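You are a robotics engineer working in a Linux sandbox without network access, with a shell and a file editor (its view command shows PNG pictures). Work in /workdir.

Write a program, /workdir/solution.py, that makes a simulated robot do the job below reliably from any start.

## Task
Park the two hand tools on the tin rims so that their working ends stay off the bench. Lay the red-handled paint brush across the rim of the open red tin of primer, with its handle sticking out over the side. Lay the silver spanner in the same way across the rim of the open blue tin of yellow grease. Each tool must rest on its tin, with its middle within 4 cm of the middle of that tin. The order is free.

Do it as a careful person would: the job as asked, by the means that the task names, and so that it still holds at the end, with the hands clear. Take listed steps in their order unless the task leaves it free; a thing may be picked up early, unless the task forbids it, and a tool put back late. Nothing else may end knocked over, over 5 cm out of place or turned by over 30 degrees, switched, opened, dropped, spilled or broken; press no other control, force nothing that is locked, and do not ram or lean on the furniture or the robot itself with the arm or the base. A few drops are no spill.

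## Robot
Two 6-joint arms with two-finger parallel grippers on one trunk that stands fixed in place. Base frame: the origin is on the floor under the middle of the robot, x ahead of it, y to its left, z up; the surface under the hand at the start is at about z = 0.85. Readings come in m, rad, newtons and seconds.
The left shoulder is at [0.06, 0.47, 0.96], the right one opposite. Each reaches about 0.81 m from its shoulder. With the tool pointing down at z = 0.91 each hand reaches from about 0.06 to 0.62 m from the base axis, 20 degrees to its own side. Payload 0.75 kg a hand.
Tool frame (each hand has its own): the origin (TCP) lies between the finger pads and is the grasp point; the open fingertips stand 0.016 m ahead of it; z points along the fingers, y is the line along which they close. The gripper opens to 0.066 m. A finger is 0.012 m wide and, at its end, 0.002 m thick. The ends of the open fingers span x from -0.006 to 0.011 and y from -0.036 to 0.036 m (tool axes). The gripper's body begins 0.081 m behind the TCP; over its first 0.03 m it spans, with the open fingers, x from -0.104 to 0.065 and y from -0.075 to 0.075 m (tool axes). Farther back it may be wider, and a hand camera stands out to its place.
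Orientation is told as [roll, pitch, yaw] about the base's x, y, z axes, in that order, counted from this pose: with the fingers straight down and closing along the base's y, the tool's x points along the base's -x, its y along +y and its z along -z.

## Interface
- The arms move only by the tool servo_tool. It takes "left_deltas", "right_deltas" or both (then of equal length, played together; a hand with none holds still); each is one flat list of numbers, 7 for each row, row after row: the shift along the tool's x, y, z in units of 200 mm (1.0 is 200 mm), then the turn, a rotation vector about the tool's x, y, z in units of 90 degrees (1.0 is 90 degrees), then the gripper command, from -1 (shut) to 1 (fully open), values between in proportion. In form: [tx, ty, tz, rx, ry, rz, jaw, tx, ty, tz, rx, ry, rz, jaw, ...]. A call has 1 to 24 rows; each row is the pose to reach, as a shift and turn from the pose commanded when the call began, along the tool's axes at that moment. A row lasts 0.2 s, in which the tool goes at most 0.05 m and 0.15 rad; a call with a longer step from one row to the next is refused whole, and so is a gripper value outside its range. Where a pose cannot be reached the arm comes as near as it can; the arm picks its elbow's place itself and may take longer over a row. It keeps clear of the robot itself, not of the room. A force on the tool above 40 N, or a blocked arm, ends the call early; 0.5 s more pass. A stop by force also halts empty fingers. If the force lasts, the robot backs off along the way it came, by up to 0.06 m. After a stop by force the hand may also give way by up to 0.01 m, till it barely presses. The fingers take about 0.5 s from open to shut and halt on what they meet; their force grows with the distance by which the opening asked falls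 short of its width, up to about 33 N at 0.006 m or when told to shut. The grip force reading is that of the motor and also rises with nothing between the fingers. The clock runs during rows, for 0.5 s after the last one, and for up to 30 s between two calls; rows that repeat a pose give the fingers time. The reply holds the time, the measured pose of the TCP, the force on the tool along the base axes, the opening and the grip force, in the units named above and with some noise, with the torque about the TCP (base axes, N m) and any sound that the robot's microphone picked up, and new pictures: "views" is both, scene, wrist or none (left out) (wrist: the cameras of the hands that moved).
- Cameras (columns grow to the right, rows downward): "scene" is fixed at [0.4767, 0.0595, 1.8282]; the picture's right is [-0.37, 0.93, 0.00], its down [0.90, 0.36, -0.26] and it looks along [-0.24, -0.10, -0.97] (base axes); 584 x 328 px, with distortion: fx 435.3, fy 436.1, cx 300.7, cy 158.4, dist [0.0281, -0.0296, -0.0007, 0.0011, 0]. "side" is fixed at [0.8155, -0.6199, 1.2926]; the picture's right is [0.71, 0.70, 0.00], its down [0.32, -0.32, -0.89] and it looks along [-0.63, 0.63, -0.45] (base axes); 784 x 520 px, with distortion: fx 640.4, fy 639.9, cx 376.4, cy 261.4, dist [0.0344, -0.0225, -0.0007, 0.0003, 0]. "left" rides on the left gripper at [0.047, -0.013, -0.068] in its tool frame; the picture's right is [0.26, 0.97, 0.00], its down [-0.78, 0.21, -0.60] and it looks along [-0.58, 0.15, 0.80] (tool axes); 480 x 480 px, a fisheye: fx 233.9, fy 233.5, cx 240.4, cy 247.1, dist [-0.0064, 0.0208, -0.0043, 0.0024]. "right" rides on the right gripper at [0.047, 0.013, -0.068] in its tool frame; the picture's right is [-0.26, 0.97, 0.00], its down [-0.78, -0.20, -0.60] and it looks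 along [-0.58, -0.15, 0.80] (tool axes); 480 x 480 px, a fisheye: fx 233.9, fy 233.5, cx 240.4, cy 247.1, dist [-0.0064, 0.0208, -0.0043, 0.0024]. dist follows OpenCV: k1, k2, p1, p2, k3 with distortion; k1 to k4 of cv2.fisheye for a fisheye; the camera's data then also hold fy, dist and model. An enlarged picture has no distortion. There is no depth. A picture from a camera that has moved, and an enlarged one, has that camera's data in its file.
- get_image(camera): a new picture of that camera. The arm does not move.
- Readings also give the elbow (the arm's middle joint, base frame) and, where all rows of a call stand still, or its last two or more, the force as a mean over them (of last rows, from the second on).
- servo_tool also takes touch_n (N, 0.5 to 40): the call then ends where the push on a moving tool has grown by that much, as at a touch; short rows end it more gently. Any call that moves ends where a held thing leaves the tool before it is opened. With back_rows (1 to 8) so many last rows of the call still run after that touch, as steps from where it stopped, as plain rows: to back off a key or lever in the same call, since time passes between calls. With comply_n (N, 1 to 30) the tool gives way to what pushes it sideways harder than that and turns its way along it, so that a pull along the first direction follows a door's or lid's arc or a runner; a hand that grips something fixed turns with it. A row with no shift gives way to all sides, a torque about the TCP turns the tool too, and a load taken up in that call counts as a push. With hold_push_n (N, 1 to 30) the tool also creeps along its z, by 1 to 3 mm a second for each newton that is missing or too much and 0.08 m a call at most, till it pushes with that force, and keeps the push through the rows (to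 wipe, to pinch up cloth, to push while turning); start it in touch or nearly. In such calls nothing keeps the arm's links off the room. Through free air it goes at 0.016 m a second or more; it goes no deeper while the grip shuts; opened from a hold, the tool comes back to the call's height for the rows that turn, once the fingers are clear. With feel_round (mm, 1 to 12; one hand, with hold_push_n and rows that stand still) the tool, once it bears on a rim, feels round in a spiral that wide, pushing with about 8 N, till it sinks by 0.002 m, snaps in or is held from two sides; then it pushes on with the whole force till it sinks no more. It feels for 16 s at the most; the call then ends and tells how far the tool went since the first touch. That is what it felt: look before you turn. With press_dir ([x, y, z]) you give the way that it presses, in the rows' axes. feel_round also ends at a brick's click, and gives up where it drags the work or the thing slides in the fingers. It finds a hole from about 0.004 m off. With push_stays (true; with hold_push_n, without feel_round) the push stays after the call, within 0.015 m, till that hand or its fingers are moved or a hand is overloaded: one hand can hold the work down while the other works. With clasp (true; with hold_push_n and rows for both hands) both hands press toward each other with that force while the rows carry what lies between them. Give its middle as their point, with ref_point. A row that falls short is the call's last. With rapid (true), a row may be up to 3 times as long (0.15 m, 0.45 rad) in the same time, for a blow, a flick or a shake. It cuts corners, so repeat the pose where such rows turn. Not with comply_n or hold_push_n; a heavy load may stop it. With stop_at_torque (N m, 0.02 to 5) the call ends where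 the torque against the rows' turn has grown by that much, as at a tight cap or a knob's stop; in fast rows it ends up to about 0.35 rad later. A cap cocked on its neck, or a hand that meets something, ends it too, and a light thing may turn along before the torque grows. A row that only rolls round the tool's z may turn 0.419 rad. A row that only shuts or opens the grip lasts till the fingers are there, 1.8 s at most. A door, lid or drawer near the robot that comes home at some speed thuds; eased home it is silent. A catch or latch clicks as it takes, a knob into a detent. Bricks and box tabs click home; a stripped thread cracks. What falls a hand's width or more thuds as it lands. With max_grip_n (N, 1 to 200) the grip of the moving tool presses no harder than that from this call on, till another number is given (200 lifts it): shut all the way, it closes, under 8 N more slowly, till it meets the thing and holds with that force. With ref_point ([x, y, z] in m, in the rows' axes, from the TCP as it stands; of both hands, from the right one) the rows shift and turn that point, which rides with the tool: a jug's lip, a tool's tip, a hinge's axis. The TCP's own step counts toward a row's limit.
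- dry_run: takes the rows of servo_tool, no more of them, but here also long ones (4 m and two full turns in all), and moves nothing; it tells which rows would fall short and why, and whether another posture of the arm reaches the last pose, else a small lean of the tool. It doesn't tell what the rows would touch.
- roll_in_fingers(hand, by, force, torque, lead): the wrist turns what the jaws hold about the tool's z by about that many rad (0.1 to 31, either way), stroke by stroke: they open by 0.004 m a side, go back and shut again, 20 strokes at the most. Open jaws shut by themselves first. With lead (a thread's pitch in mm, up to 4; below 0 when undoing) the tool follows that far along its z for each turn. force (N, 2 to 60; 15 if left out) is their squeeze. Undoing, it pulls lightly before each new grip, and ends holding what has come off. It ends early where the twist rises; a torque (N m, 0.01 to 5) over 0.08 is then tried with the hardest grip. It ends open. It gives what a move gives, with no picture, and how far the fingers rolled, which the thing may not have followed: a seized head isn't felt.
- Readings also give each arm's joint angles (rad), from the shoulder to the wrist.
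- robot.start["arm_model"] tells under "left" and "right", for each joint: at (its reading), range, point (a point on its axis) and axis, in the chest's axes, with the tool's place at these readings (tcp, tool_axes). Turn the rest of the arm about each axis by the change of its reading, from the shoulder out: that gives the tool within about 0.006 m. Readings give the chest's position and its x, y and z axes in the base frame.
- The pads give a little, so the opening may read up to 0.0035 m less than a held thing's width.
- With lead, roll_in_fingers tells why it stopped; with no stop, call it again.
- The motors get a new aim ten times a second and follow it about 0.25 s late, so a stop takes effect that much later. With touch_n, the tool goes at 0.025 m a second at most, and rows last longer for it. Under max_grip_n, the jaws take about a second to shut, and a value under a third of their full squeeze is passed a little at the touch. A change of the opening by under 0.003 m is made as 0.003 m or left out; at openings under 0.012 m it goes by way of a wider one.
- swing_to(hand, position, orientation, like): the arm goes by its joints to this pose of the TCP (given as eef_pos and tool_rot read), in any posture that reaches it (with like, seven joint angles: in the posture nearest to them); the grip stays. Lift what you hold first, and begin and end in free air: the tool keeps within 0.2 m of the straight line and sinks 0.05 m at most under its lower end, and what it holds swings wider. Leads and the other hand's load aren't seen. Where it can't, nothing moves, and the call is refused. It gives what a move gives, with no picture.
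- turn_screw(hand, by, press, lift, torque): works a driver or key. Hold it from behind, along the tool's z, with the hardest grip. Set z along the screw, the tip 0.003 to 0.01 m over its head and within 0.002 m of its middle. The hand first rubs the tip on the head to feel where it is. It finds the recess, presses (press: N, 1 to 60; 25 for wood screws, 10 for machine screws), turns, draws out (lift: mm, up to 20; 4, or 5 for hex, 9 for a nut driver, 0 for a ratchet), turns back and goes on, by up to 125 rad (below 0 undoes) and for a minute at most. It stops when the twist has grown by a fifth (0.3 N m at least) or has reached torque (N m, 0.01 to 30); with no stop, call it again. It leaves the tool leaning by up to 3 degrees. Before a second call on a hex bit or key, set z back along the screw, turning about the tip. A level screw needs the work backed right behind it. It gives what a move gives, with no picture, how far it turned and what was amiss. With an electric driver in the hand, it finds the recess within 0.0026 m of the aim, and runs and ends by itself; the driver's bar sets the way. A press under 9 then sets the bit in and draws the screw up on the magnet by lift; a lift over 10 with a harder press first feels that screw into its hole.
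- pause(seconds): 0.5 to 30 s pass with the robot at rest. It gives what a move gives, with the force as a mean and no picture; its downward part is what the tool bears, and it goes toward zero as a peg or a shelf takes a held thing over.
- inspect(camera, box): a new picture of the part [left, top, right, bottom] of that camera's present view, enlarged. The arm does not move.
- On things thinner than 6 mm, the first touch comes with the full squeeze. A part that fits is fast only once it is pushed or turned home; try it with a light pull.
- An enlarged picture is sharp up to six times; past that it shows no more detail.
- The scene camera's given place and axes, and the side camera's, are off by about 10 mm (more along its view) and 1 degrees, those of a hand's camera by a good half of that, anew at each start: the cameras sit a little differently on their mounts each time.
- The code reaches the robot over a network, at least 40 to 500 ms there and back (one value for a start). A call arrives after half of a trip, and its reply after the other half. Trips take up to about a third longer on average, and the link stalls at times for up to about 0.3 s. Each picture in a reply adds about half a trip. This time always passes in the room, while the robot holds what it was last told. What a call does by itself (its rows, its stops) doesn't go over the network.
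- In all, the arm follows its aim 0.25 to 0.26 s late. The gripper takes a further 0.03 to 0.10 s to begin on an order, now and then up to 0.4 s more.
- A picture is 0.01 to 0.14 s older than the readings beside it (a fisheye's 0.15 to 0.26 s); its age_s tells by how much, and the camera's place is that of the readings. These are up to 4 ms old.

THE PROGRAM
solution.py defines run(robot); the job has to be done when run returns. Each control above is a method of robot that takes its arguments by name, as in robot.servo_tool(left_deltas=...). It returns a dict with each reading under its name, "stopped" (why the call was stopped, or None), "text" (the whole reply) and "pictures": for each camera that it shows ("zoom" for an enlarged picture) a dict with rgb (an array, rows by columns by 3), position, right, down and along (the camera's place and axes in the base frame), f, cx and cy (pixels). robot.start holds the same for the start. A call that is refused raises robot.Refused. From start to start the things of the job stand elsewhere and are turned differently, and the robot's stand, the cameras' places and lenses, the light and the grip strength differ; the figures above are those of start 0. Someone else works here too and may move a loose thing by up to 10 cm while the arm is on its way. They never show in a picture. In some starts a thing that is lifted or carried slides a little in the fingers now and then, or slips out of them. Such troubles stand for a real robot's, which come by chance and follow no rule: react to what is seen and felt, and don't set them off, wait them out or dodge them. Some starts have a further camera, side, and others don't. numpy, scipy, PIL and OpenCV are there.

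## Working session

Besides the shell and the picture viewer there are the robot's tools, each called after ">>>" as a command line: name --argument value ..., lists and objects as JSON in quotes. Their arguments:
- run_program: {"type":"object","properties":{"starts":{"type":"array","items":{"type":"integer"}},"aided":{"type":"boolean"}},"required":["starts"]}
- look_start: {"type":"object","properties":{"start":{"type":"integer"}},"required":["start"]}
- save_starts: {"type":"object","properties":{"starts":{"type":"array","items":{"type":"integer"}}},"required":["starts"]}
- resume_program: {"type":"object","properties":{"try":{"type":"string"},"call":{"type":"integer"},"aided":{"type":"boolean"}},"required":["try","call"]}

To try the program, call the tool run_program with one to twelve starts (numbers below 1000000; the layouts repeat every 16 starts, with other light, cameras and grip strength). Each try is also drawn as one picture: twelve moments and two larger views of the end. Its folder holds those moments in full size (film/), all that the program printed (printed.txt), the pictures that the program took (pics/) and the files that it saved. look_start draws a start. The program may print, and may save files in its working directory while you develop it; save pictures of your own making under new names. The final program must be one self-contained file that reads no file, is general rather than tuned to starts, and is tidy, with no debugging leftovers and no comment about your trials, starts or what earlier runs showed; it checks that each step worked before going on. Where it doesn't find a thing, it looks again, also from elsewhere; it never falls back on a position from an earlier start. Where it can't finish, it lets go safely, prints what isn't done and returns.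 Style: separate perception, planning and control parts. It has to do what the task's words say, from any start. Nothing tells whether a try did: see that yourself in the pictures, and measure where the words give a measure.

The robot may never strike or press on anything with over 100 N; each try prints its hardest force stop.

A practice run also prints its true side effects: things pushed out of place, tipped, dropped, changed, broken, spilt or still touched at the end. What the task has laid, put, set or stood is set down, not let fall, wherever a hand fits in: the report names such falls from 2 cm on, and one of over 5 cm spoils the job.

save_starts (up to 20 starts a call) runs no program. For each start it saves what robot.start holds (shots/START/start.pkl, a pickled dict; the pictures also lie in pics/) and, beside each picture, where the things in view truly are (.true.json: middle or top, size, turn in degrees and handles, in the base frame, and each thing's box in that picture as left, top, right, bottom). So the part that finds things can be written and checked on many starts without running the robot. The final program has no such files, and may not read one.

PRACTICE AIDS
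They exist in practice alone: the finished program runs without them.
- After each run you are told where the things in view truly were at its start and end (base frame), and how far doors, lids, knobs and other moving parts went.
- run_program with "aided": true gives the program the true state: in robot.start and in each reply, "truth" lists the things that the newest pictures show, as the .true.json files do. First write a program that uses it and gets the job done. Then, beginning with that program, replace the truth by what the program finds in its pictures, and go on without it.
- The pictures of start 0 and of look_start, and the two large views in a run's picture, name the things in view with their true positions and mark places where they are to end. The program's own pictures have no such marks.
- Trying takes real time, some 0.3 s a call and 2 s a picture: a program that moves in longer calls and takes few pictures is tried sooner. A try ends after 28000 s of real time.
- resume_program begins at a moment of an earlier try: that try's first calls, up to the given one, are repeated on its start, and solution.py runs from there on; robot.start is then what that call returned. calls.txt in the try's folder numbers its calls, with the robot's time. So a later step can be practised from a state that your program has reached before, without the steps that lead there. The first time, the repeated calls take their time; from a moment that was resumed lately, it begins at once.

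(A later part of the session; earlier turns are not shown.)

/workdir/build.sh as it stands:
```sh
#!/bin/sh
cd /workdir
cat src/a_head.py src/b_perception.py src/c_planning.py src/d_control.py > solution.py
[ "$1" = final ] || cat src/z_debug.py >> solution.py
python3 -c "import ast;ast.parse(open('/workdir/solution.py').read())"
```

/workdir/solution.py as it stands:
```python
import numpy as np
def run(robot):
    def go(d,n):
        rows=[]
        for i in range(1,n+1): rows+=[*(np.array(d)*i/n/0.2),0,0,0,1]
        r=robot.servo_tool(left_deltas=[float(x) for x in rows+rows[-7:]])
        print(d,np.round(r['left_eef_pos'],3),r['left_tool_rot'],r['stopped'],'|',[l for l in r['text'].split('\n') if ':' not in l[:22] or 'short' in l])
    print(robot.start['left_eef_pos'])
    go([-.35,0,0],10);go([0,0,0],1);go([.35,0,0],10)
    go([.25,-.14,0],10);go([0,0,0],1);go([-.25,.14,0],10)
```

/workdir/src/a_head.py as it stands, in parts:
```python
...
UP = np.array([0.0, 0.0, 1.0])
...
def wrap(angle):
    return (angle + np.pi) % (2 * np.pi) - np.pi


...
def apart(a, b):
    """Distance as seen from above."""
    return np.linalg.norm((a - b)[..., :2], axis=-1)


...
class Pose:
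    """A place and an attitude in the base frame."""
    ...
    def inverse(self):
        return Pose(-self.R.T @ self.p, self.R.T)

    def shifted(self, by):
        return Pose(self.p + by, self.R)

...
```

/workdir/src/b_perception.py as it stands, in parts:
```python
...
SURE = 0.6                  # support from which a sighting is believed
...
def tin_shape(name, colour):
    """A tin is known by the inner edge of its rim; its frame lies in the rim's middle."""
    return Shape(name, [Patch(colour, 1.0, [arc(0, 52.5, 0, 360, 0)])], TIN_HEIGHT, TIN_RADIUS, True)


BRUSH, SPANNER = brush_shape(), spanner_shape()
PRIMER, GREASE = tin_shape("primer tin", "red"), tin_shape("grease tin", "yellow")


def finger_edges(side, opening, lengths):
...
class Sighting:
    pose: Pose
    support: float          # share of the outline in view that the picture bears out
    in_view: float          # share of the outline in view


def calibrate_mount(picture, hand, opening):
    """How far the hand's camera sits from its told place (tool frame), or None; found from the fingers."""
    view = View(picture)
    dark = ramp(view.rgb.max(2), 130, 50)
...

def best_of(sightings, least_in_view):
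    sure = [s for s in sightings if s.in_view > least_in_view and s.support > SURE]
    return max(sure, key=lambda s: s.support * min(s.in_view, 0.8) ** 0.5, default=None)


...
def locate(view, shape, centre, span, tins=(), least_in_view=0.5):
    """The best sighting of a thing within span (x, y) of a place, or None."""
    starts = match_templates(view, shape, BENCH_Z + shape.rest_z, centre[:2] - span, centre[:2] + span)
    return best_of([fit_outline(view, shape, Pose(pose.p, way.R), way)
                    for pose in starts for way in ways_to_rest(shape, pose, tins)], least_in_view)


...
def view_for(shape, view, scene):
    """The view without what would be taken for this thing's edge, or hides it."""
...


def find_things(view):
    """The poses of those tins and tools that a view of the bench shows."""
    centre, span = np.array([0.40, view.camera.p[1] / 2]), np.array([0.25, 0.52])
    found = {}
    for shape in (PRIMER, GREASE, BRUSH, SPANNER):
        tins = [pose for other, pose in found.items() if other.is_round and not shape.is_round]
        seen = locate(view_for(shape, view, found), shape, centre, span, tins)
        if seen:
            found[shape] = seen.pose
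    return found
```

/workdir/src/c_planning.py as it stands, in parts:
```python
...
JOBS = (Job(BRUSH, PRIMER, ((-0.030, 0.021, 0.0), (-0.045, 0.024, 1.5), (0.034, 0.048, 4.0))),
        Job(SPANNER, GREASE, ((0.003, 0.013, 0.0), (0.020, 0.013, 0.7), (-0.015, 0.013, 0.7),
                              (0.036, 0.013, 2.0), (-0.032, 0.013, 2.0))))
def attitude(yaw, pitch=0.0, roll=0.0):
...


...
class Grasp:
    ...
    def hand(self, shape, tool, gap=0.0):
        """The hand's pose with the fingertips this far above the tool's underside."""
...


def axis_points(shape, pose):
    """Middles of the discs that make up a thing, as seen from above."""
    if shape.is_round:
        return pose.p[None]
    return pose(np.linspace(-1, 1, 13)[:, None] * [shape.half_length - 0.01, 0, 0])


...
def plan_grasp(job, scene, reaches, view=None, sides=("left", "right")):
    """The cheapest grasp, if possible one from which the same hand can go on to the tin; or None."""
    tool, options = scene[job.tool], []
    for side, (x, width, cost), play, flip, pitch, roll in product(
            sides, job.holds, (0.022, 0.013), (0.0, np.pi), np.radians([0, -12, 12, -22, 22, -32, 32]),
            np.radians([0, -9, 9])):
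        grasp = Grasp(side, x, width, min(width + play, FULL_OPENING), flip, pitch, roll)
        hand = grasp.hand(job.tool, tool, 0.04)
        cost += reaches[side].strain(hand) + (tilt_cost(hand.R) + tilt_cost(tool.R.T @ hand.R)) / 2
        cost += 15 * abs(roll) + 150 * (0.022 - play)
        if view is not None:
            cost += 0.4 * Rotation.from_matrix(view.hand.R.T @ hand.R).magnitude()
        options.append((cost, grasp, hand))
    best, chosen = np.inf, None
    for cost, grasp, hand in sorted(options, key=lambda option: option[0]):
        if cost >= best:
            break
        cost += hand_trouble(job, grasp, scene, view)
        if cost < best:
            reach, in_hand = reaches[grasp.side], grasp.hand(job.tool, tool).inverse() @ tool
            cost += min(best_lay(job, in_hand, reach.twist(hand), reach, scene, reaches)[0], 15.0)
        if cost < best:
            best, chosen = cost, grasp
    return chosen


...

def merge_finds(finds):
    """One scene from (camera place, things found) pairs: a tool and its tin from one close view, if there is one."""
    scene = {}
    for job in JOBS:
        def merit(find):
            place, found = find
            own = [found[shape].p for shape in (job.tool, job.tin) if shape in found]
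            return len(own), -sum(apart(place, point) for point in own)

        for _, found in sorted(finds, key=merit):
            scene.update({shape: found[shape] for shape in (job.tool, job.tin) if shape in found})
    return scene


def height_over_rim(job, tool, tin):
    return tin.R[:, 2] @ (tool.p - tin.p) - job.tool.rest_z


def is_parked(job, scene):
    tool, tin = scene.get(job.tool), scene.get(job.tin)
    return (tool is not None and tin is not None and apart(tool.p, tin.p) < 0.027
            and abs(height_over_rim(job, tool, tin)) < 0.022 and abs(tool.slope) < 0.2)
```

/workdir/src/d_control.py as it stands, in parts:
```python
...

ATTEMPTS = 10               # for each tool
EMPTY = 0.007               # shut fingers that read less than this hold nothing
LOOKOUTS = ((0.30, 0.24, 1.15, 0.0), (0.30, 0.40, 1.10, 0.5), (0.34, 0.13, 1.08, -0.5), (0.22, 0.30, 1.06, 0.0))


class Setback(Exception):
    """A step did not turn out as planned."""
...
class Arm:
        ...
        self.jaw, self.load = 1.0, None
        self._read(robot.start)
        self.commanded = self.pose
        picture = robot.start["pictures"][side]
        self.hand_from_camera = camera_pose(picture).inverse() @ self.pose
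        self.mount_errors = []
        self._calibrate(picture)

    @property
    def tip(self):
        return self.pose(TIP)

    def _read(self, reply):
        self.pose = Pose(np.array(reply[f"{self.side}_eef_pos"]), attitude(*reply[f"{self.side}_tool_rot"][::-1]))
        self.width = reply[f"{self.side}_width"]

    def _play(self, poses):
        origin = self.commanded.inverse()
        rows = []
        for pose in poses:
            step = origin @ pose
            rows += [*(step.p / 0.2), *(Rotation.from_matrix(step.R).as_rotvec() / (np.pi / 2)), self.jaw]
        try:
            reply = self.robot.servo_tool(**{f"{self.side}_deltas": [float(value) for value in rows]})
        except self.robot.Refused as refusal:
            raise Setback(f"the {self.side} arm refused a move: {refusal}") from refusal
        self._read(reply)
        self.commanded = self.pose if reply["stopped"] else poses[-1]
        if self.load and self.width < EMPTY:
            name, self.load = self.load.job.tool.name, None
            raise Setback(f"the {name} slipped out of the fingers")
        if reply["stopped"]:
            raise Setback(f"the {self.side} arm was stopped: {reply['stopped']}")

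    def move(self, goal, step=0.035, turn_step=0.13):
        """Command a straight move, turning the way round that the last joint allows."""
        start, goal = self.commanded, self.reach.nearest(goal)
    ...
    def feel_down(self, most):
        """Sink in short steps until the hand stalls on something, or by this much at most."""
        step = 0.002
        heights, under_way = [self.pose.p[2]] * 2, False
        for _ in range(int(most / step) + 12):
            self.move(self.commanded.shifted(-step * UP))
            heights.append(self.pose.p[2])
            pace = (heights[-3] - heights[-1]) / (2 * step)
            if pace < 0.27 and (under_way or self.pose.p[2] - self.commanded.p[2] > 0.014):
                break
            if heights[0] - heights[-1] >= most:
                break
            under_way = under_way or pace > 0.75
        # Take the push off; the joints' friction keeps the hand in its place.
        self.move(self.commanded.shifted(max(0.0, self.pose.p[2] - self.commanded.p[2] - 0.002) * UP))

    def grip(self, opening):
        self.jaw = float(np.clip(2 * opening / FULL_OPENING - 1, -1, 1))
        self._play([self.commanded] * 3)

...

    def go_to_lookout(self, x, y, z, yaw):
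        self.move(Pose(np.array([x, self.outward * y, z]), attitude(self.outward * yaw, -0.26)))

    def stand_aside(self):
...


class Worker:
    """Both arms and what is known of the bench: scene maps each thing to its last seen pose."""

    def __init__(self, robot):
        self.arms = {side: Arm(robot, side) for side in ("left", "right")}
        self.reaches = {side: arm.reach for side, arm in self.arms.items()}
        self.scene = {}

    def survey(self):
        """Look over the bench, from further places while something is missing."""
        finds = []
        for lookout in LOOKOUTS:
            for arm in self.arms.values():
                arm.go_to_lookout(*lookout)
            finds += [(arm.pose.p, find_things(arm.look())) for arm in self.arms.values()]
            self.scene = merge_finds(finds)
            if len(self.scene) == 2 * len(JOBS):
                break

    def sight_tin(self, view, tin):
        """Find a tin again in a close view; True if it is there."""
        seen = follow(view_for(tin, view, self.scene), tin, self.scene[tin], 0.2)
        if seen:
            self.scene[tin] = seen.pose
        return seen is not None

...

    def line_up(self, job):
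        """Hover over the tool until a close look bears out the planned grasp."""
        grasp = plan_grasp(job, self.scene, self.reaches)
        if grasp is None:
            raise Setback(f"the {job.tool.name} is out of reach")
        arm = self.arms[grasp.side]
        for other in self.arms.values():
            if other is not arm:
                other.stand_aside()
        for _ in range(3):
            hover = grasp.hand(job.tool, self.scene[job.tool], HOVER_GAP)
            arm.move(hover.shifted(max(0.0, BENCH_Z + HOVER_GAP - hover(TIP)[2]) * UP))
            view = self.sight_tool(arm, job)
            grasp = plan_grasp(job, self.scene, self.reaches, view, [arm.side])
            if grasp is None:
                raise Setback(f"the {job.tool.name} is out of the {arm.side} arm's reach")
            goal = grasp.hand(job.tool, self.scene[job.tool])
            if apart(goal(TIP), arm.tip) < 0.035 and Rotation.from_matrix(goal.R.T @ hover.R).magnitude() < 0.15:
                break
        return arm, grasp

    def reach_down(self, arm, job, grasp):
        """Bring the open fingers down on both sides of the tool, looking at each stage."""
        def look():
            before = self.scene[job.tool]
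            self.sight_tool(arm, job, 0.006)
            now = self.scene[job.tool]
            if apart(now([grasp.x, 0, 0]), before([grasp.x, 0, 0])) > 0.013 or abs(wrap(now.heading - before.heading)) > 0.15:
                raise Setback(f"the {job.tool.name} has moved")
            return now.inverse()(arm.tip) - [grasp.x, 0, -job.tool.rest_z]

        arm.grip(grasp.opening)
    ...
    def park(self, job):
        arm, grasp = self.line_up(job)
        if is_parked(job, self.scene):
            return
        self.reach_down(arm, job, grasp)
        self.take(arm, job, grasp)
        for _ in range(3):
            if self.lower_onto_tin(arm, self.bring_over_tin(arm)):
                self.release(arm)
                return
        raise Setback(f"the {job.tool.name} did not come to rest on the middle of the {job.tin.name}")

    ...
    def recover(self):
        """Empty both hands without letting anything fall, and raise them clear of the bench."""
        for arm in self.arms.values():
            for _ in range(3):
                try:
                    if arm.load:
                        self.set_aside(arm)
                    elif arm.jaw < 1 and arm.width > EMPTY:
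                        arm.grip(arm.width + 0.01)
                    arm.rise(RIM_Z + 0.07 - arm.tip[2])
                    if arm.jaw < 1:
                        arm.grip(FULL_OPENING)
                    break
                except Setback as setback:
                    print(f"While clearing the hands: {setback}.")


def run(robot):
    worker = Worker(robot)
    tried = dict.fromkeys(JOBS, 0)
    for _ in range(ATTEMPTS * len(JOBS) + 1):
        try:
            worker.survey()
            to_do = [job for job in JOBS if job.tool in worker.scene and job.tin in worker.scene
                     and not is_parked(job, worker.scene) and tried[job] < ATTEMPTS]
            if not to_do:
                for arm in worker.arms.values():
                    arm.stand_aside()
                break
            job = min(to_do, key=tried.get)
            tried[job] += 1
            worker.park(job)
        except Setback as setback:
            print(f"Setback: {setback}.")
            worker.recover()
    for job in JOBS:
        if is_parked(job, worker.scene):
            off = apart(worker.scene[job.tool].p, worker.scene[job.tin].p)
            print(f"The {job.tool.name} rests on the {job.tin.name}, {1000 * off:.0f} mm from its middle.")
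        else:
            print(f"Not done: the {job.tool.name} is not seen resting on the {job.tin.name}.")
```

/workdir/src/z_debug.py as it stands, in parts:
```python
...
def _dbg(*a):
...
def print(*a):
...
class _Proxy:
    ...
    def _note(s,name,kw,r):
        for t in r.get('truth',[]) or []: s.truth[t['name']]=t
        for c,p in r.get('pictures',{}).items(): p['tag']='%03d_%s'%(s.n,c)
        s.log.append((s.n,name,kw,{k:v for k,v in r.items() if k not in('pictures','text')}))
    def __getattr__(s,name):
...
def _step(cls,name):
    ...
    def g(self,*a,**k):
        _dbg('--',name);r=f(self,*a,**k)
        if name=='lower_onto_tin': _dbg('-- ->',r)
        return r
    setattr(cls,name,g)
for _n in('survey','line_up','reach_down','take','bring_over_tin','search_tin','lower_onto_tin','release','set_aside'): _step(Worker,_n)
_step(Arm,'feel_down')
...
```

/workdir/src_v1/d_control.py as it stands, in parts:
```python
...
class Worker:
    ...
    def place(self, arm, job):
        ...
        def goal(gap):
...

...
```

View /workdir/runs/007_start14/film.png

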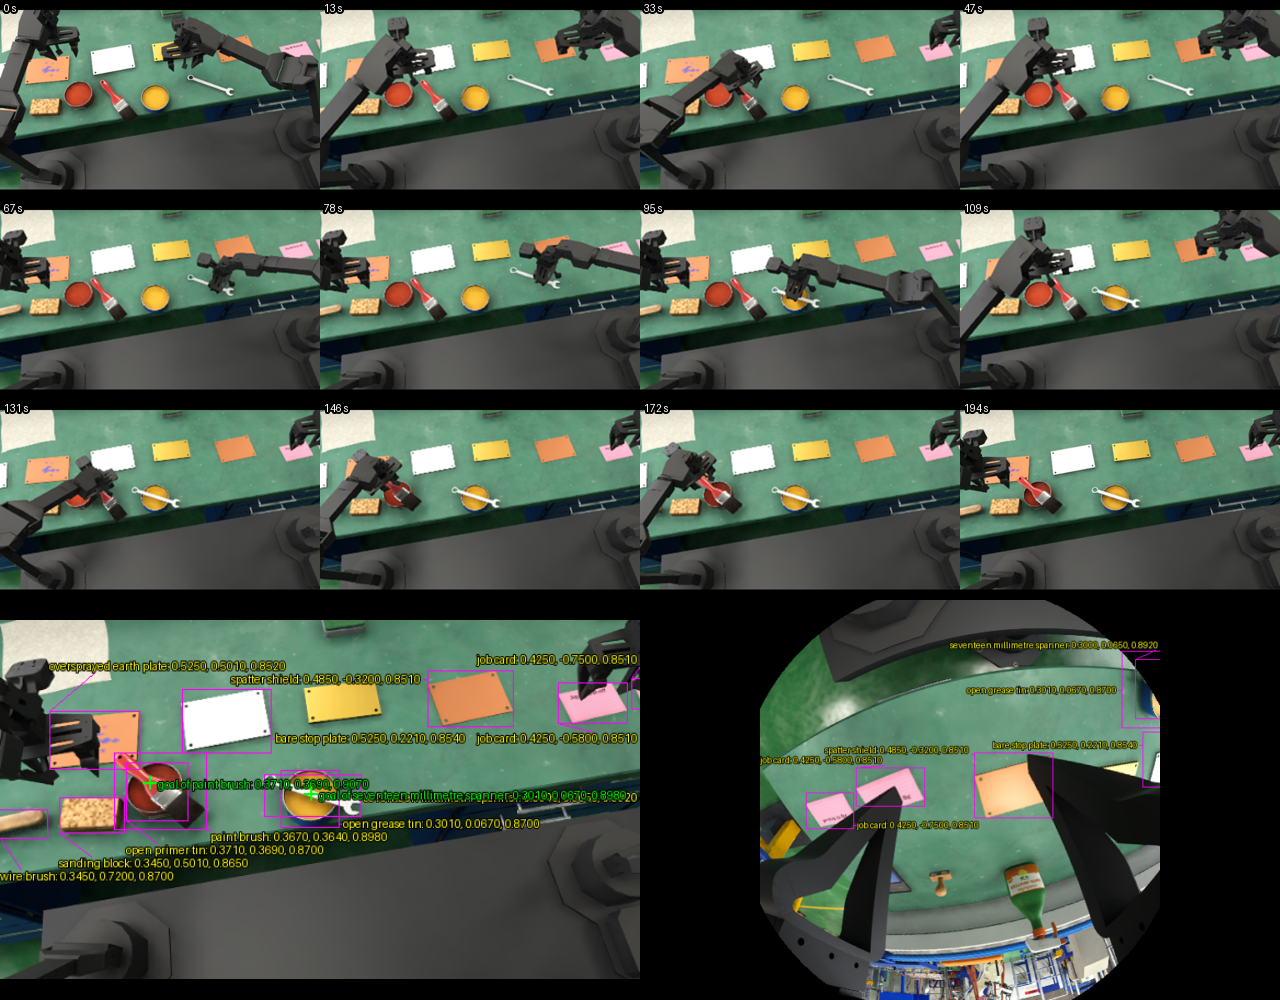

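```bash
cd /workdir && cp -r src src_v2 && python3 - <<'E'
import re
def sub(f,a,b):
    s=open(f).read();assert s.count(a)==1,(f,a,s.count(a));open(f,'w').write(s.replace(a,b))
P,L,C='src/b_perception.py','src/c_planning.py','src/d_control.py'
sub(P,'''def best_of(sightings, least_in_view):
    sure = [s for s in sightings if s.in_view > least_in_view and s.support > SURE]
    return max(sure, key=lambda s: s.support * min(s.in_view, 0.8) ** 0.5, default=None)
''','''def best_of(sightings, least_in_view):
    sure = [seen for seen in sightings if seen.in_view > least_in_view and seen.support > SURE]
    return max(sure, key=lambda seen: seen.merit, default=None)
''')
sub(P,'''    in_view: float          # share of the outline in view
''','''    in_view: float          # share of the outline in view

    @property
    def merit(self):
        return self.support * min(self.in_view, 0.8) ** 0.5
''')
sub(P,'''    """The poses of those tins and tools that a view of the bench shows."""
    centre, span = np.array([0.40, view.camera.p[1] / 2]), np.array([0.25, 0.52])
    found = {}
    for shape in (PRIMER, GREASE, BRUSH, SPANNER):
        tins = [pose for other, pose in found.items() if other.is_round and not shape.is_round]
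        seen = locate(view_for(shape, view, found), shape, centre, span, tins)
        if seen:
            found[shape] = seen.pose
    return found
''','''    """Yield the tins and tools that a view of the bench shows, each with its sighting."""
    centre, span = np.array([0.40, view.camera.p[1] / 2]), np.array([0.25, 0.52])
    found = {}
    for shape in THINGS:
        tins = [pose for other, pose in found.items() if other.is_round and not shape.is_round]
        seen = locate(view_for(shape, view, found), shape, centre, span, tins)
        if seen:
            found[shape] = seen.pose
            yield shape, seen
''')
sub(P,'''PRIMER, GREASE = tin_shape("primer tin", "red"), tin_shape("grease tin", "yellow")
''','''PRIMER, GREASE = tin_shape("primer tin", "red"), tin_shape("grease tin", "yellow")
THINGS = (PRIMER, GREASE, BRUSH, SPANNER)
''')
sub(L,'''    if shape.is_round:
        room = np.where(depth < 0.010, abs(room), room)
''','''    if shape.is_round and depth.max() < 0.010:
        room = abs(room)        # fingertips that hardly dip under the rim may also stand inside it
''')
s=open(L).read()
a=s.index('def merge_finds');b=s.index('def height_over_rim')
s=s[:a]+'''def viewpoint(tin, reach):
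    """A pose of the hand from which its camera sees all that lies on a tin."""
    x, y, _ = tin.p - reach.shoulder
    return Pose(tin.p + 0.17 * UP, attitude(np.arctan2(y, x), -0.26))


'''+s[b:]
a=s.index('def is_parked')
s=s[:a]+'''def is_parked(job, scene):
    tool, tin = scene[job.tool], scene[job.tin]
    return apart(tool.p, tin.p) < 0.027 and abs(height_over_rim(job, tool, tin)) < 0.022 and abs(tool.slope) < 0.2
'''
open(L,'w').write(s)

sub(C,'''ATTEMPTS = 10               # for each tool
EMPTY = 0.007               # shut fingers that read less than this hold nothing
LOOKOUTS = ((0.30, 0.24, 1.15, 0.0), (0.30, 0.40, 1.10, 0.5), (0.34, 0.13, 1.08, -0.5), (0.22, 0.30, 1.06, 0.0))
''','''ATTEMPTS = 8                # for each tool in each round
EMPTY = 0.007               # shut fingers that read less than this hold nothing

# Places and attitudes (yaw, pitch, roll) of the left hand; the right hand takes their mirror images.
LOOKOUTS = (((0.24, 0.24, 1.19), (-0.3, -0.4, -0.3)),
            ((0.30, 0.40, 1.10), (0.5, -0.26, 0.0)),
            ((0.34, 0.13, 1.08), (-0.5, -0.26, 0.0)),
            ((0.22, 0.30, 1.06), (0.0, -0.26, 0.0)))
ASIDE = ((0.30, 0.42, 1.12), (0.0, 0.0, 0.0))
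''')
sub(C,'''    def _read(self, reply):''','''    @property
    def lag(self):
        """How far the hand stands above its command."""
        return self.pose.p[2] - self.commanded.p[2]

    def _read(self, reply):''')
sub(C,'''        self.commanded = self.pose if reply["stopped"] else poses[-1]
''','''        fell_short = "out of reach" in reply["text"]
        self.commanded = self.pose if reply["stopped"] or fell_short else poses[-1]
''')
sub(C,'''            raise Setback(f"the {self.side} arm was stopped: {reply['stopped']}")
''','''            raise Setback(f"the {self.side} arm was stopped: {reply['stopped']}")
        if fell_short and (np.linalg.norm(poses[-1].p - self.pose.p) > 0.03 or angle_between(poses[-1], self.pose) > 0.15):
            raise Setback(f"the {self.side} arm could not reach its goal")
''')
s=open(C).read()
a=s.index('        step = 0.002\n');b=s.index('    def grip(')
s=s[:a]+'''        step = 0.002
        slack = np.clip(0.014 - self.lag, 0.010, 0.030)     # what friction may swallow before the hand moves
        heights, under_way, free_lag = [self.pose.p[2]] * 2, False, self.lag
        for sunk in np.arange(step, most + slack + 0.01, step):
            self.move(self.commanded.shifted(-step * UP))
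            heights.append(self.pose.p[2])
            pace = (heights[-3] - heights[-1]) / (2 * step)
            if pace > 0.75:
                under_way, free_lag = True, self.lag
            if pace < 0.27 and (under_way or sunk >= slack) or heights[0] - heights[-1] >= most:
                break
        # Take the push off; the joints' friction keeps the hand in its place.
        self.move(self.commanded.shifted(np.clip(self.lag - free_lag + 0.005, 0.0, 0.015) * UP))

'''+s[b:]
a=s.index('    def go_to_lookout');b=s.index('class Worker')
s=s[:a]+'''    def go_to(self, place, angles):
        """Take up a pose that is given for the left hand."""
        mirror = np.array([1, self.outward, 1])
        self.move(Pose(mirror * place, attitude(*(self.outward * mirror * angles))))


'''+s[b:]
a=s.index('    def survey(self)');b=s.index('    def sight_tin')
s=s[:a]+'''    def choose_arm(self, side):
        """Send the other arm out of the way."""
        for arm in self.arms.values():
            if arm.side != side:
                arm.go_to(*ASIDE)
        return self.arms[side]

    def knows(self, job):
        return job.tool in self.scene and job.tin in self.scene

    def survey(self):
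        """Look over the bench, from further places while something is missing."""
        merits = {}
        for lookout in LOOKOUTS:
            for arm in self.arms.values():
                arm.go_to(*lookout)
            for arm in self.arms.values():
                for shape, seen in find_things(arm.look()):
                    merit = seen.merit - apart(arm.pose.p, seen.pose.p) / 2
                    if merit > merits.get(shape, -np.inf):
                        merits[shape], self.scene[shape] = merit, seen.pose
            if len(self.scene) == len(THINGS):
                break

'''+s[b:]
a=s.index('    def line_up(self')
s=s[:a]+'''    def check(self, job):
        """Look from above at a tool that is on or at its tin; True if it is parked."""
        if apart(self.scene[job.tool].p, self.scene[job.tin].p) > 0.07:
            return False
        tin = self.scene[job.tin]
        arm = self.choose_arm(min(self.reaches, key=lambda side: apart(self.reaches[side].shoulder, tin.p)))
        arm.move(viewpoint(tin, arm.reach))
        view = arm.look()
        if not self.sight_tin(view, job.tin):
            raise Setback(f"the {job.tin.name} is no longer where it was")
        tin = self.scene[job.tin]
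        seen = locate(view_for(job.tool, view, self.scene), job.tool, tin.p, 0.1, [tin])
        if seen is None:
            raise Setback(f"the {job.tool.name} is not seen at the {job.tin.name}")
        self.scene[job.tool] = seen.pose
        return is_parked(job, self.scene)

'''+s[a:]
a=s.index('def run(robot)')
s=s[:a].rstrip()+'''

    def see_to(self, job):
        """Work on a job until a look from above shows it done; False if it stays undone."""
        for _ in range(ATTEMPTS):
            try:
                if not self.knows(job):
                    self.survey()
                if not self.knows(job):
                    print(f"The {job.tool.name} or the {job.tin.name} is nowhere to be seen.")
                    return False
                if not self.check(job):
                    self.park(job)
                    if not self.check(job):
                        raise Setback(f"the {job.tool.name} does not rest on the middle of the {job.tin.name}")
                return True
            except Setback as setback:
                print(f"Setback: {setback}.")
                self.recover()
                for shape in (job.tool, job.tin):
                    self.scene.pop(shape, None)
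        return False

    def withdraw(self):
        for arm in self.arms.values():
            try:
                arm.go_to(*ASIDE)
            except Setback as setback:
                print(f"While withdrawing: {setback}.")


def run(robot):
    worker = Worker(robot)
    # The second round makes sure that one tool has stayed in its place while the other was handled.
    done = {job: worker.see_to(job) for job in JOBS * 2}
    worker.withdraw()
    for job in JOBS:
        if done[job]:
            print(f"The {job.tool.name} rests across the {job.tin.name}.")
        else:
            print(f"Not done: the {job.tool.name} is not seen resting on the {job.tin.name}.")
'''
open(C,'w').write(s)
sub(C,'''        arm = self.arms[grasp.side]
        for other in self.arms.values():
            if other is not arm:
                other.stand_aside()
''','''        arm = self.choose_arm(grasp.side)
''')
sub(C,'''Rotation.from_matrix(goal.R.T @ hover.R).magnitude() < 0.15''','''angle_between(goal, hover) < 0.15''')
sub(L,'''Rotation.from_matrix(view.hand.R.T @ hand.R).magnitude()''','''angle_between(view.hand, hand)''')
sub(C,'''        if is_parked(job, self.scene):
            return
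        self.reach_down''','''        self.reach_down''')
sub(C,'''            if apart(now([grasp.x, 0, 0]), before([grasp.x, 0, 0])) > 0.013 or abs(wrap(now.heading - before.heading)) > 0.15:
                raise Setback(f"the {job.tool.name} has moved")
            return now.inverse()(arm.tip) - [grasp.x, 0, -job.tool.rest_z]
''','''            if apart(now(hold), before(hold)) > 0.013 or abs(wrap(now.heading - before.heading)) > 0.15:
                raise Setback(f"the {job.tool.name} has moved")
            return now.inverse()(arm.tip) - hold
''')
sub(C,'''        def look():
            before''','''        hold = np.array([grasp.x, 0, -job.tool.rest_z])

        def look():
            before''')
sub(C,'''elif arm.jaw < 1 and arm.width > EMPTY:''','''elif arm.jaw == -1 and arm.width > EMPTY:''')
sub(C,'''        if fell_short and (np.linalg.norm(poses[-1].p - self.pose.p) > 0.03 or angle_between(poses[-1], self.pose) > 0.15):
''','''        if fell_short and (np.linalg.norm(goal.p - self.pose.p) > 0.03 or angle_between(goal, self.pose) > 0.15):
''')
sub(C,'''        self.commanded = self.pose if reply["stopped"] or fell_short else poses[-1]
''','''        self.commanded = self.pose if reply["stopped"] or fell_short else goal
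''')
sub(C,'''        origin = self.commanded.inverse()
''','''        origin, goal = self.commanded.inverse(), poses[-1]
''')
open('src/a_head.py','a').write('''def angle_between(a, b):
    return Rotation.from_matrix(a.R.T @ b.R).magnitude()


''')
D='src/z_debug.py'
sub(D,"('survey','line_up',","('survey','check','line_up',")
sub(D,"if name=='lower_onto_tin'","if name in('lower_onto_tin','check')")
sub(D,"        s.log.append(","        if 'out of reach' in r.get('text',''): _dbg('   !!',[l for l in r['text'].split('\\n') if 'out of reach' in l])\n        s.log.append(")
E
tail -12 src/a_head.py; ./build.sh; awk 'length>120' src/[abcd]*.py
```

```text
    def heading(self):
        return np.arctan2(self.R[1, 0], self.R[0, 0])

    @property
    def slope(self):
        return np.arcsin(np.clip(self.R[2, 0], -1, 1))


def angle_between(a, b):
    return Rotation.from_matrix(a.R.T @ b.R).magnitude()
```

```bash
cd /workdir && python3 - <<'E'
def sub(f,a,b):
    s=open(f).read();assert s.count(a)==1,(f,a,s.count(a));open(f,'w').write(s.replace(a,b))
sub('src/d_control.py','''    # The second round makes sure that one tool has stayed in its place while the other was handled.
    done = {job: worker.see_to(job) for job in JOBS * 2}
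''','''    done = {}
    # The second round makes sure that one tool has stayed in its place while the other was handled.
    for job in JOBS * 2:
        done[job] = worker.see_to(job)
''')
E
./build.sh
cat > dev/summ.py <<'E'
import sys,re,glob
for d in sorted(glob.glob('/workdir/runs/%s_*'%sys.argv[1]),key=lambda d:int(d.split('start')[1])):
    try: L=open(d+'/dbg.txt').read().split('\n')
    except FileNotFoundError: L=[]
    P=open(d+'/printed.txt').read().strip().split('\n')
    calls=len(open(d+'/calls.txt').read().strip().split('\n'))
    looks=sum(1 for l in L if 'loc mer tin' in l)
    print(d.split('/')[-1],'calls',calls,'surveylooks',looks,'reach!',sum('!!' in l for l in L),'|',' '.join(p[:90] for p in P if 'rests across' not in p))
E
```

```text
(no output)
```

>>> run_program --starts '[7,10,14,101,102,105]' --aided true

```text
start 7: the program ran to its end; ended at 150 s after 120 calls; force stops 0; side effects: none; picture: runs/009_start7/film.png
truly, at the start (base frame, m): paint brush middle [0.339, 0.189, 0.858], turned 2.0 degrees; open primer tin middle [0.309, 0.302, 0.87], turned -170.0 degrees; seventeen millimetre spanner middle [0.427, -0.219, 0.854], turned 1.0 degrees; open grease tin middle [0.295, 0.051, 0.87], turned 3.0 degrees; bronze slide plate middle [0.56, -0.08, 0.854], turned -92.0 degrees; spatter shield middle [0.485, -0.32, 0.851], turned -87.0 degrees; bare stop plate middle [0.56, 0.18, 0.854], turned -88.0 degrees; sanding block middle [0.38, 0.46, 0.865], turned -98.0 degrees; grease pad middle [0.74, -0.08, 0.866]
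truly, at the end (base frame, m): paint brush middle [0.319, 0.303, 0.898], turned 7.0 degrees; open primer tin middle [0.309, 0.302, 0.87], turned -170.0 degrees; seventeen millimetre spanner middle [0.293, 0.051, 0.892], turned 48.0 degrees; open grease tin middle [0.295, 0.051, 0.87], turned 3.0 degrees; sanding block middle [0.38, 0.46, 0.865], turned -98.0 degrees; job card middle [0.425, -0.58, 0.851], turned -86.0 degrees; spatter shield middle [0.485, -0.321, 0.851], turned -87.0 degrees; wire brush middle [0.345, 0.72, 0.87], turned -86.0 degrees; oversprayed earth plate middle [0.56, 0.46, 0.852], turned -94.0 degrees; bare stop plate middle [0.56, 0.18, 0.854], turned -88.0 degrees; job card middle [0.425, -0.75, 0.851], turned -93.0 degrees
truly, parts that move: anti-spatter spray trigger turns from 0 (shut) to 20 (open) degrees: -0 at the start, -0 to -0 on the way, -0 at the end; screws drawer slides from 0 (shut) to 464 (open) mm: 0 at the start, 0 to 0 on the way, 0 at the end; bolts drawer slides from 0 (shut) to 464 (open) mm: 0 at the start, 0 to 0 on the way, 0 at the end
#120 The paint brush rests across the primer tin.
#120 The spanner rests across the grease tin.

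start 10: the program ran to its end; ended at 187 s after 133 calls; force stops 0; side effects: none; picture: runs/009_start10/film.png
truly, at the start (base frame, m): paint brush middle [0.303, 0.124, 0.858], turned 0.0 degrees; open primer tin middle [0.261, 0.267, 0.87], turned 26.0 degrees; seventeen millimetre spanner middle [0.259, -0.301, 0.854], turned 98.0 degrees; open grease tin middle [0.245, 0.018, 0.87], turned 87.0 degrees; bare stop plate middle [0.475, 0.164, 0.854], turned -88.0 degrees; bronze slide plate middle [0.475, -0.096, 0.854], turned -92.0 degrees; sanding block middle [0.295, 0.444, 0.865], turned -98.0 degrees; oversprayed earth plate middle [0.475, 0.444, 0.852], turned -94.0 degrees; spatter shield middle [0.435, -0.37, 0.851], turned -87.0 degrees; grease pad middle [0.69, -0.13, 0.866]
truly, at the end (base frame, m): paint brush middle [0.27, 0.27, 0.898], turned 10.0 degrees; open primer tin middle [0.261, 0.267, 0.87], turned 26.0 degrees; seventeen millimetre spanner middle [0.244, 0.017, 0.892], turned 134.0 degrees; open grease tin middle [0.245, 0.018, 0.87], turned 87.0 degrees; sanding block middle [0.295, 0.444, 0.865], turned -98.0 degrees; spatter shield middle [0.435, -0.37, 0.851], turned -87.0 degrees; oversprayed earth plate middle [0.475, 0.444, 0.852], turned -94.0 degrees; wire brush middle [0.295, 0.67, 0.87], turned -86.0 degrees; job card middle [0.375, -0.63, 0.851], turned -86.0 degrees; bare stop plate middle [0.475, 0.164, 0.854], turned -88.0 degrees; rusty foot plate middle [0.475, 0.704, 0.854], turned -87.0 degrees; anti-spatter spray trigger middle [0.735, -0.333, 1.075], turned to -0.0 degrees (shut 0.0, open 20.0)
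truly, parts that move: anti-spatter spray trigger turns from 0 (shut) to 20 (open) degrees: -0 at the start, -0 to -0 on the way, -0 at the end; screws drawer slides from 0 (shut) to 464 (open) mm: 0 at the start, 0 to 0 on the way, 0 at the end; bolts drawer slides from 0 (shut) to 464 (open) mm: 0 at the start, 0 to 0 on the way, 0 at the end
#66 Setback: the spanner has moved.
#133 The paint brush rests across the primer tin.
#133 The spanner rests across the grease tin.

start 14: the program ran to its end; ended at 198 s after 137 calls; force stops 0; side effects: none; picture: runs/009_start14/film.png
truly, at the start (base frame, m): paint brush middle [0.33, 0.222, 0.858], turned -151.0 degrees; open primer tin middle [0.37, 0.366, 0.87], turned -90.0 degrees; seventeen millimetre spanner middle [0.331, -0.17, 0.854], turned -123.0 degrees; open grease tin middle [0.301, 0.067, 0.87], turned -171.0 degrees; bronze slide plate middle [0.525, -0.039, 0.854], turned -92.0 degrees; bare stop plate middle [0.525, 0.221, 0.854], turned -88.0 degrees; sanding block middle [0.345, 0.501, 0.865], turned -98.0 degrees; oversprayed earth plate middle [0.525, 0.501, 0.852], turned -94.0 degrees; spatter shield middle [0.485, -0.32, 0.851], turned -87.0 degrees; wire brush middle [0.345, 0.72, 0.87], turned -86.0 degrees; grease pad middle [0.74, -0.08, 0.866]
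truly, at the end (base frame, m): paint brush middle [0.365, 0.358, 0.898], turned -129.0 degrees; open primer tin middle [0.37, 0.366, 0.87], turned -90.0 degrees; seventeen millimetre spanner middle [0.303, 0.068, 0.892], turned -109.0 degrees; open grease tin middle [0.301, 0.067, 0.87], turned -171.0 degrees; sanding block middle [0.345, 0.501, 0.865], turned -98.0 degrees; job card middle [0.425, -0.58, 0.851], turned -86.0 degrees; spatter shield middle [0.485, -0.32, 0.851], turned -87.0 degrees; oversprayed earth plate middle [0.525, 0.501, 0.852], turned -94.0 degrees; wire brush middle [0.345, 0.72, 0.87], turned -86.0 degrees; bare stop plate middle [0.525, 0.221, 0.854], turned -88.0 degrees; job card middle [0.425, -0.75, 0.851], turned -93.0 degrees
truly, parts that move: anti-spatter spray trigger turns from 0 (shut) to 20 (open) degrees: -0 at the start, -0 to -0 on the way, -0 at the end; screws drawer slides from 0 (shut) to 464 (open) mm: 0 at the start, 0 to 0 on the way, 0 at the end
#69 Setback: the spanner has moved.
#137 The paint brush rests across the primer tin.
#137 The spanner rests across the grease tin.

start 101: the program ran to its end; ended at 176 s after 126 calls; force stops 0; side effects: none; picture: runs/009_start101/film.png
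truly, at the start (base frame, m): paint brush middle [0.353, 0.091, 0.858], turned 0.0 degrees; open primer tin middle [0.374, 0.211, 0.87], turned 157.0 degrees; seventeen millimetre spanner middle [0.336, -0.353, 0.854], turned -80.0 degrees; open grease tin middle [0.311, -0.06, 0.87], turned -66.0 degrees; bronze slide plate middle [0.525, -0.129, 0.854], turned -92.0 degrees; spatter shield middle [0.485, -0.32, 0.851], turned -87.0 degrees; bare stop plate middle [0.525, 0.131, 0.854], turned -88.0 degrees; sanding block middle [0.345, 0.411, 0.865], turned -98.0 degrees; grease pad middle [0.74, -0.08, 0.866]
truly, at the end (base frame, m): paint brush middle [0.337, 0.29, 0.898], turned 10.0 degrees; open primer tin middle [0.329, 0.285, 0.87], turned 159.0 degrees; seventeen millimetre spanner middle [0.313, -0.057, 0.892], turned -57.0 degrees; open grease tin middle [0.311, -0.06, 0.87], turned -66.0 degrees; sanding block middle [0.345, 0.411, 0.865], turned -98.0 degrees; job card middle [0.425, -0.58, 0.851], turned -86.0 degrees; spatter shield middle [0.485, -0.32, 0.851], turned -87.0 degrees; oversprayed earth plate middle [0.525, 0.411, 0.852], turned -94.0 degrees; wire brush middle [0.345, 0.72, 0.87], turned -86.0 degrees; rusty foot plate middle [0.525, 0.671, 0.854], turned -87.0 degrees; job card middle [0.425, -0.75, 0.851], turned -93.0 degrees; bare stop plate middle [0.525, 0.131, 0.854], turned -88.0 degrees
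truly, parts that move: screws drawer slides from 0 (shut) to 464 (open) mm: 0 at the start, 0 to 0 on the way, 0 at the end
#126 The paint brush rests across the primer tin.
#126 The spanner rests across the grease tin.

start 102: the program ran to its end; ended at 260 s after 170 calls; force stops 0; side effects: none; picture: runs/009_start102/film.png
truly, at the start (base frame, m): paint brush middle [0.387, 0.045, 0.858], turned -175.0 degrees; open primer tin middle [0.371, 0.199, 0.87], turned -125.0 degrees; seventeen millimetre spanner middle [0.393, -0.465, 0.854], turned -89.0 degrees; open grease tin middle [0.362, -0.117, 0.87], turned 46.0 degrees; bare stop plate middle [0.575, 0.073, 0.854], turned -88.0 degrees; sanding block middle [0.395, 0.353, 0.865], turned -98.0 degrees; bronze slide plate middle [0.575, -0.187, 0.854], turned -92.0 degrees; spatter shield middle [0.535, -0.37, 0.851], turned -87.0 degrees; oversprayed earth plate middle [0.575, 0.353, 0.852], turned -94.0 degrees
truly, at the end (base frame, m): paint brush middle [0.362, 0.199, 0.898], turned -163.0 degrees; open primer tin middle [0.371, 0.199, 0.87], turned -125.0 degrees; seventeen millimetre spanner middle [0.359, -0.114, 0.892], turned -52.0 degrees; open grease tin middle [0.362, -0.117, 0.87], turned 46.0 degrees; sanding block middle [0.395, 0.353, 0.865], turned -98.0 degrees; wire brush middle [0.395, 0.67, 0.87], turned -86.0 degrees; spatter shield middle [0.535, -0.37, 0.851], turned -87.0 degrees; job card middle [0.475, -0.63, 0.851], turned -86.0 degrees; oversprayed earth plate middle [0.575, 0.353, 0.852], turned -94.0 degrees; rusty foot plate middle [0.575, 0.613, 0.854], turned -87.0 degrees; bronze slide plate middle [0.575, -0.187, 0.854], turned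 -92.0 degrees
truly, parts that move: screws drawer slides from 0 (shut) to 464 (open) mm: 0 at the start, 0 to 0 on the way, 0 at the end; bolts drawer slides from 0 (shut) to 464 (open) mm: 0 at the start, 0 to 0 on the way, 0 at the end
#73 Setback: the spanner has moved.
#155 Setback: the paint brush is no longer where it was.
#170 The paint brush rests across the primer tin.
#170 The spanner rests across the grease tin.

start 105: the program ran to its end; ended at 279 s after 184 calls; force stops 0; side effects: none; picture: runs/009_start105/film.png
truly, at the start (base frame, m): paint brush middle [0.353, 0.189, 0.858], turned 0.0 degrees; open primer tin middle [0.374, 0.306, 0.87], turned -9.0 degrees; seventeen millimetre spanner middle [0.347, -0.324, 0.854], turned 64.0 degrees; open grease tin middle [0.349, 0.024, 0.87], turned 168.0 degrees; bare stop plate middle [0.525, 0.229, 0.854], turned -88.0 degrees; bronze slide plate middle [0.525, -0.031, 0.854], turned -92.0 degrees; sanding block middle [0.345, 0.509, 0.865], turned -98.0 degrees; spatter shield middle [0.485, -0.32, 0.851], turned -87.0 degrees; oversprayed earth plate middle [0.525, 0.509, 0.852], turned -94.0 degrees
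truly, at the end (base frame, m): paint brush middle [0.388, 0.306, 0.898], turned 3.0 degrees; open primer tin middle [0.374, 0.306, 0.87], turned -9.0 degrees; seventeen millimetre spanner middle [0.352, 0.025, 0.892], turned 99.0 degrees; open grease tin middle [0.349, 0.024, 0.87], turned 168.0 degrees; sanding block middle [0.345, 0.509, 0.865], turned -98.0 degrees; job card middle [0.425, -0.58, 0.851], turned -86.0 degrees; spatter shield middle [0.485, -0.32, 0.851], turned -87.0 degrees; oversprayed earth plate middle [0.525, 0.509, 0.852], turned -94.0 degrees; wire brush middle [0.345, 0.72, 0.87], turned -86.0 degrees; bare stop plate middle [0.525, 0.229, 0.854], turned -88.0 degrees; job card middle [0.425, -0.75, 0.851], turned -93.0 degrees
truly, parts that move: screws drawer slides from 0 (shut) to 464 (open) mm: 0 at the start, 0 to 0 on the way, 0 at the end; anti-spatter spray trigger turns from 0 (shut) to 20 (open) degrees: -0 at the start, -0 to -0 on the way, -0 at the end
#28 Setback: the paint brush slipped out of the fingers.
#60 Setback: the paint brush slipped out of the fingers.
#184 The paint brush rests across the primer tin.
#184 The spanner rests across the grease tin.
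```

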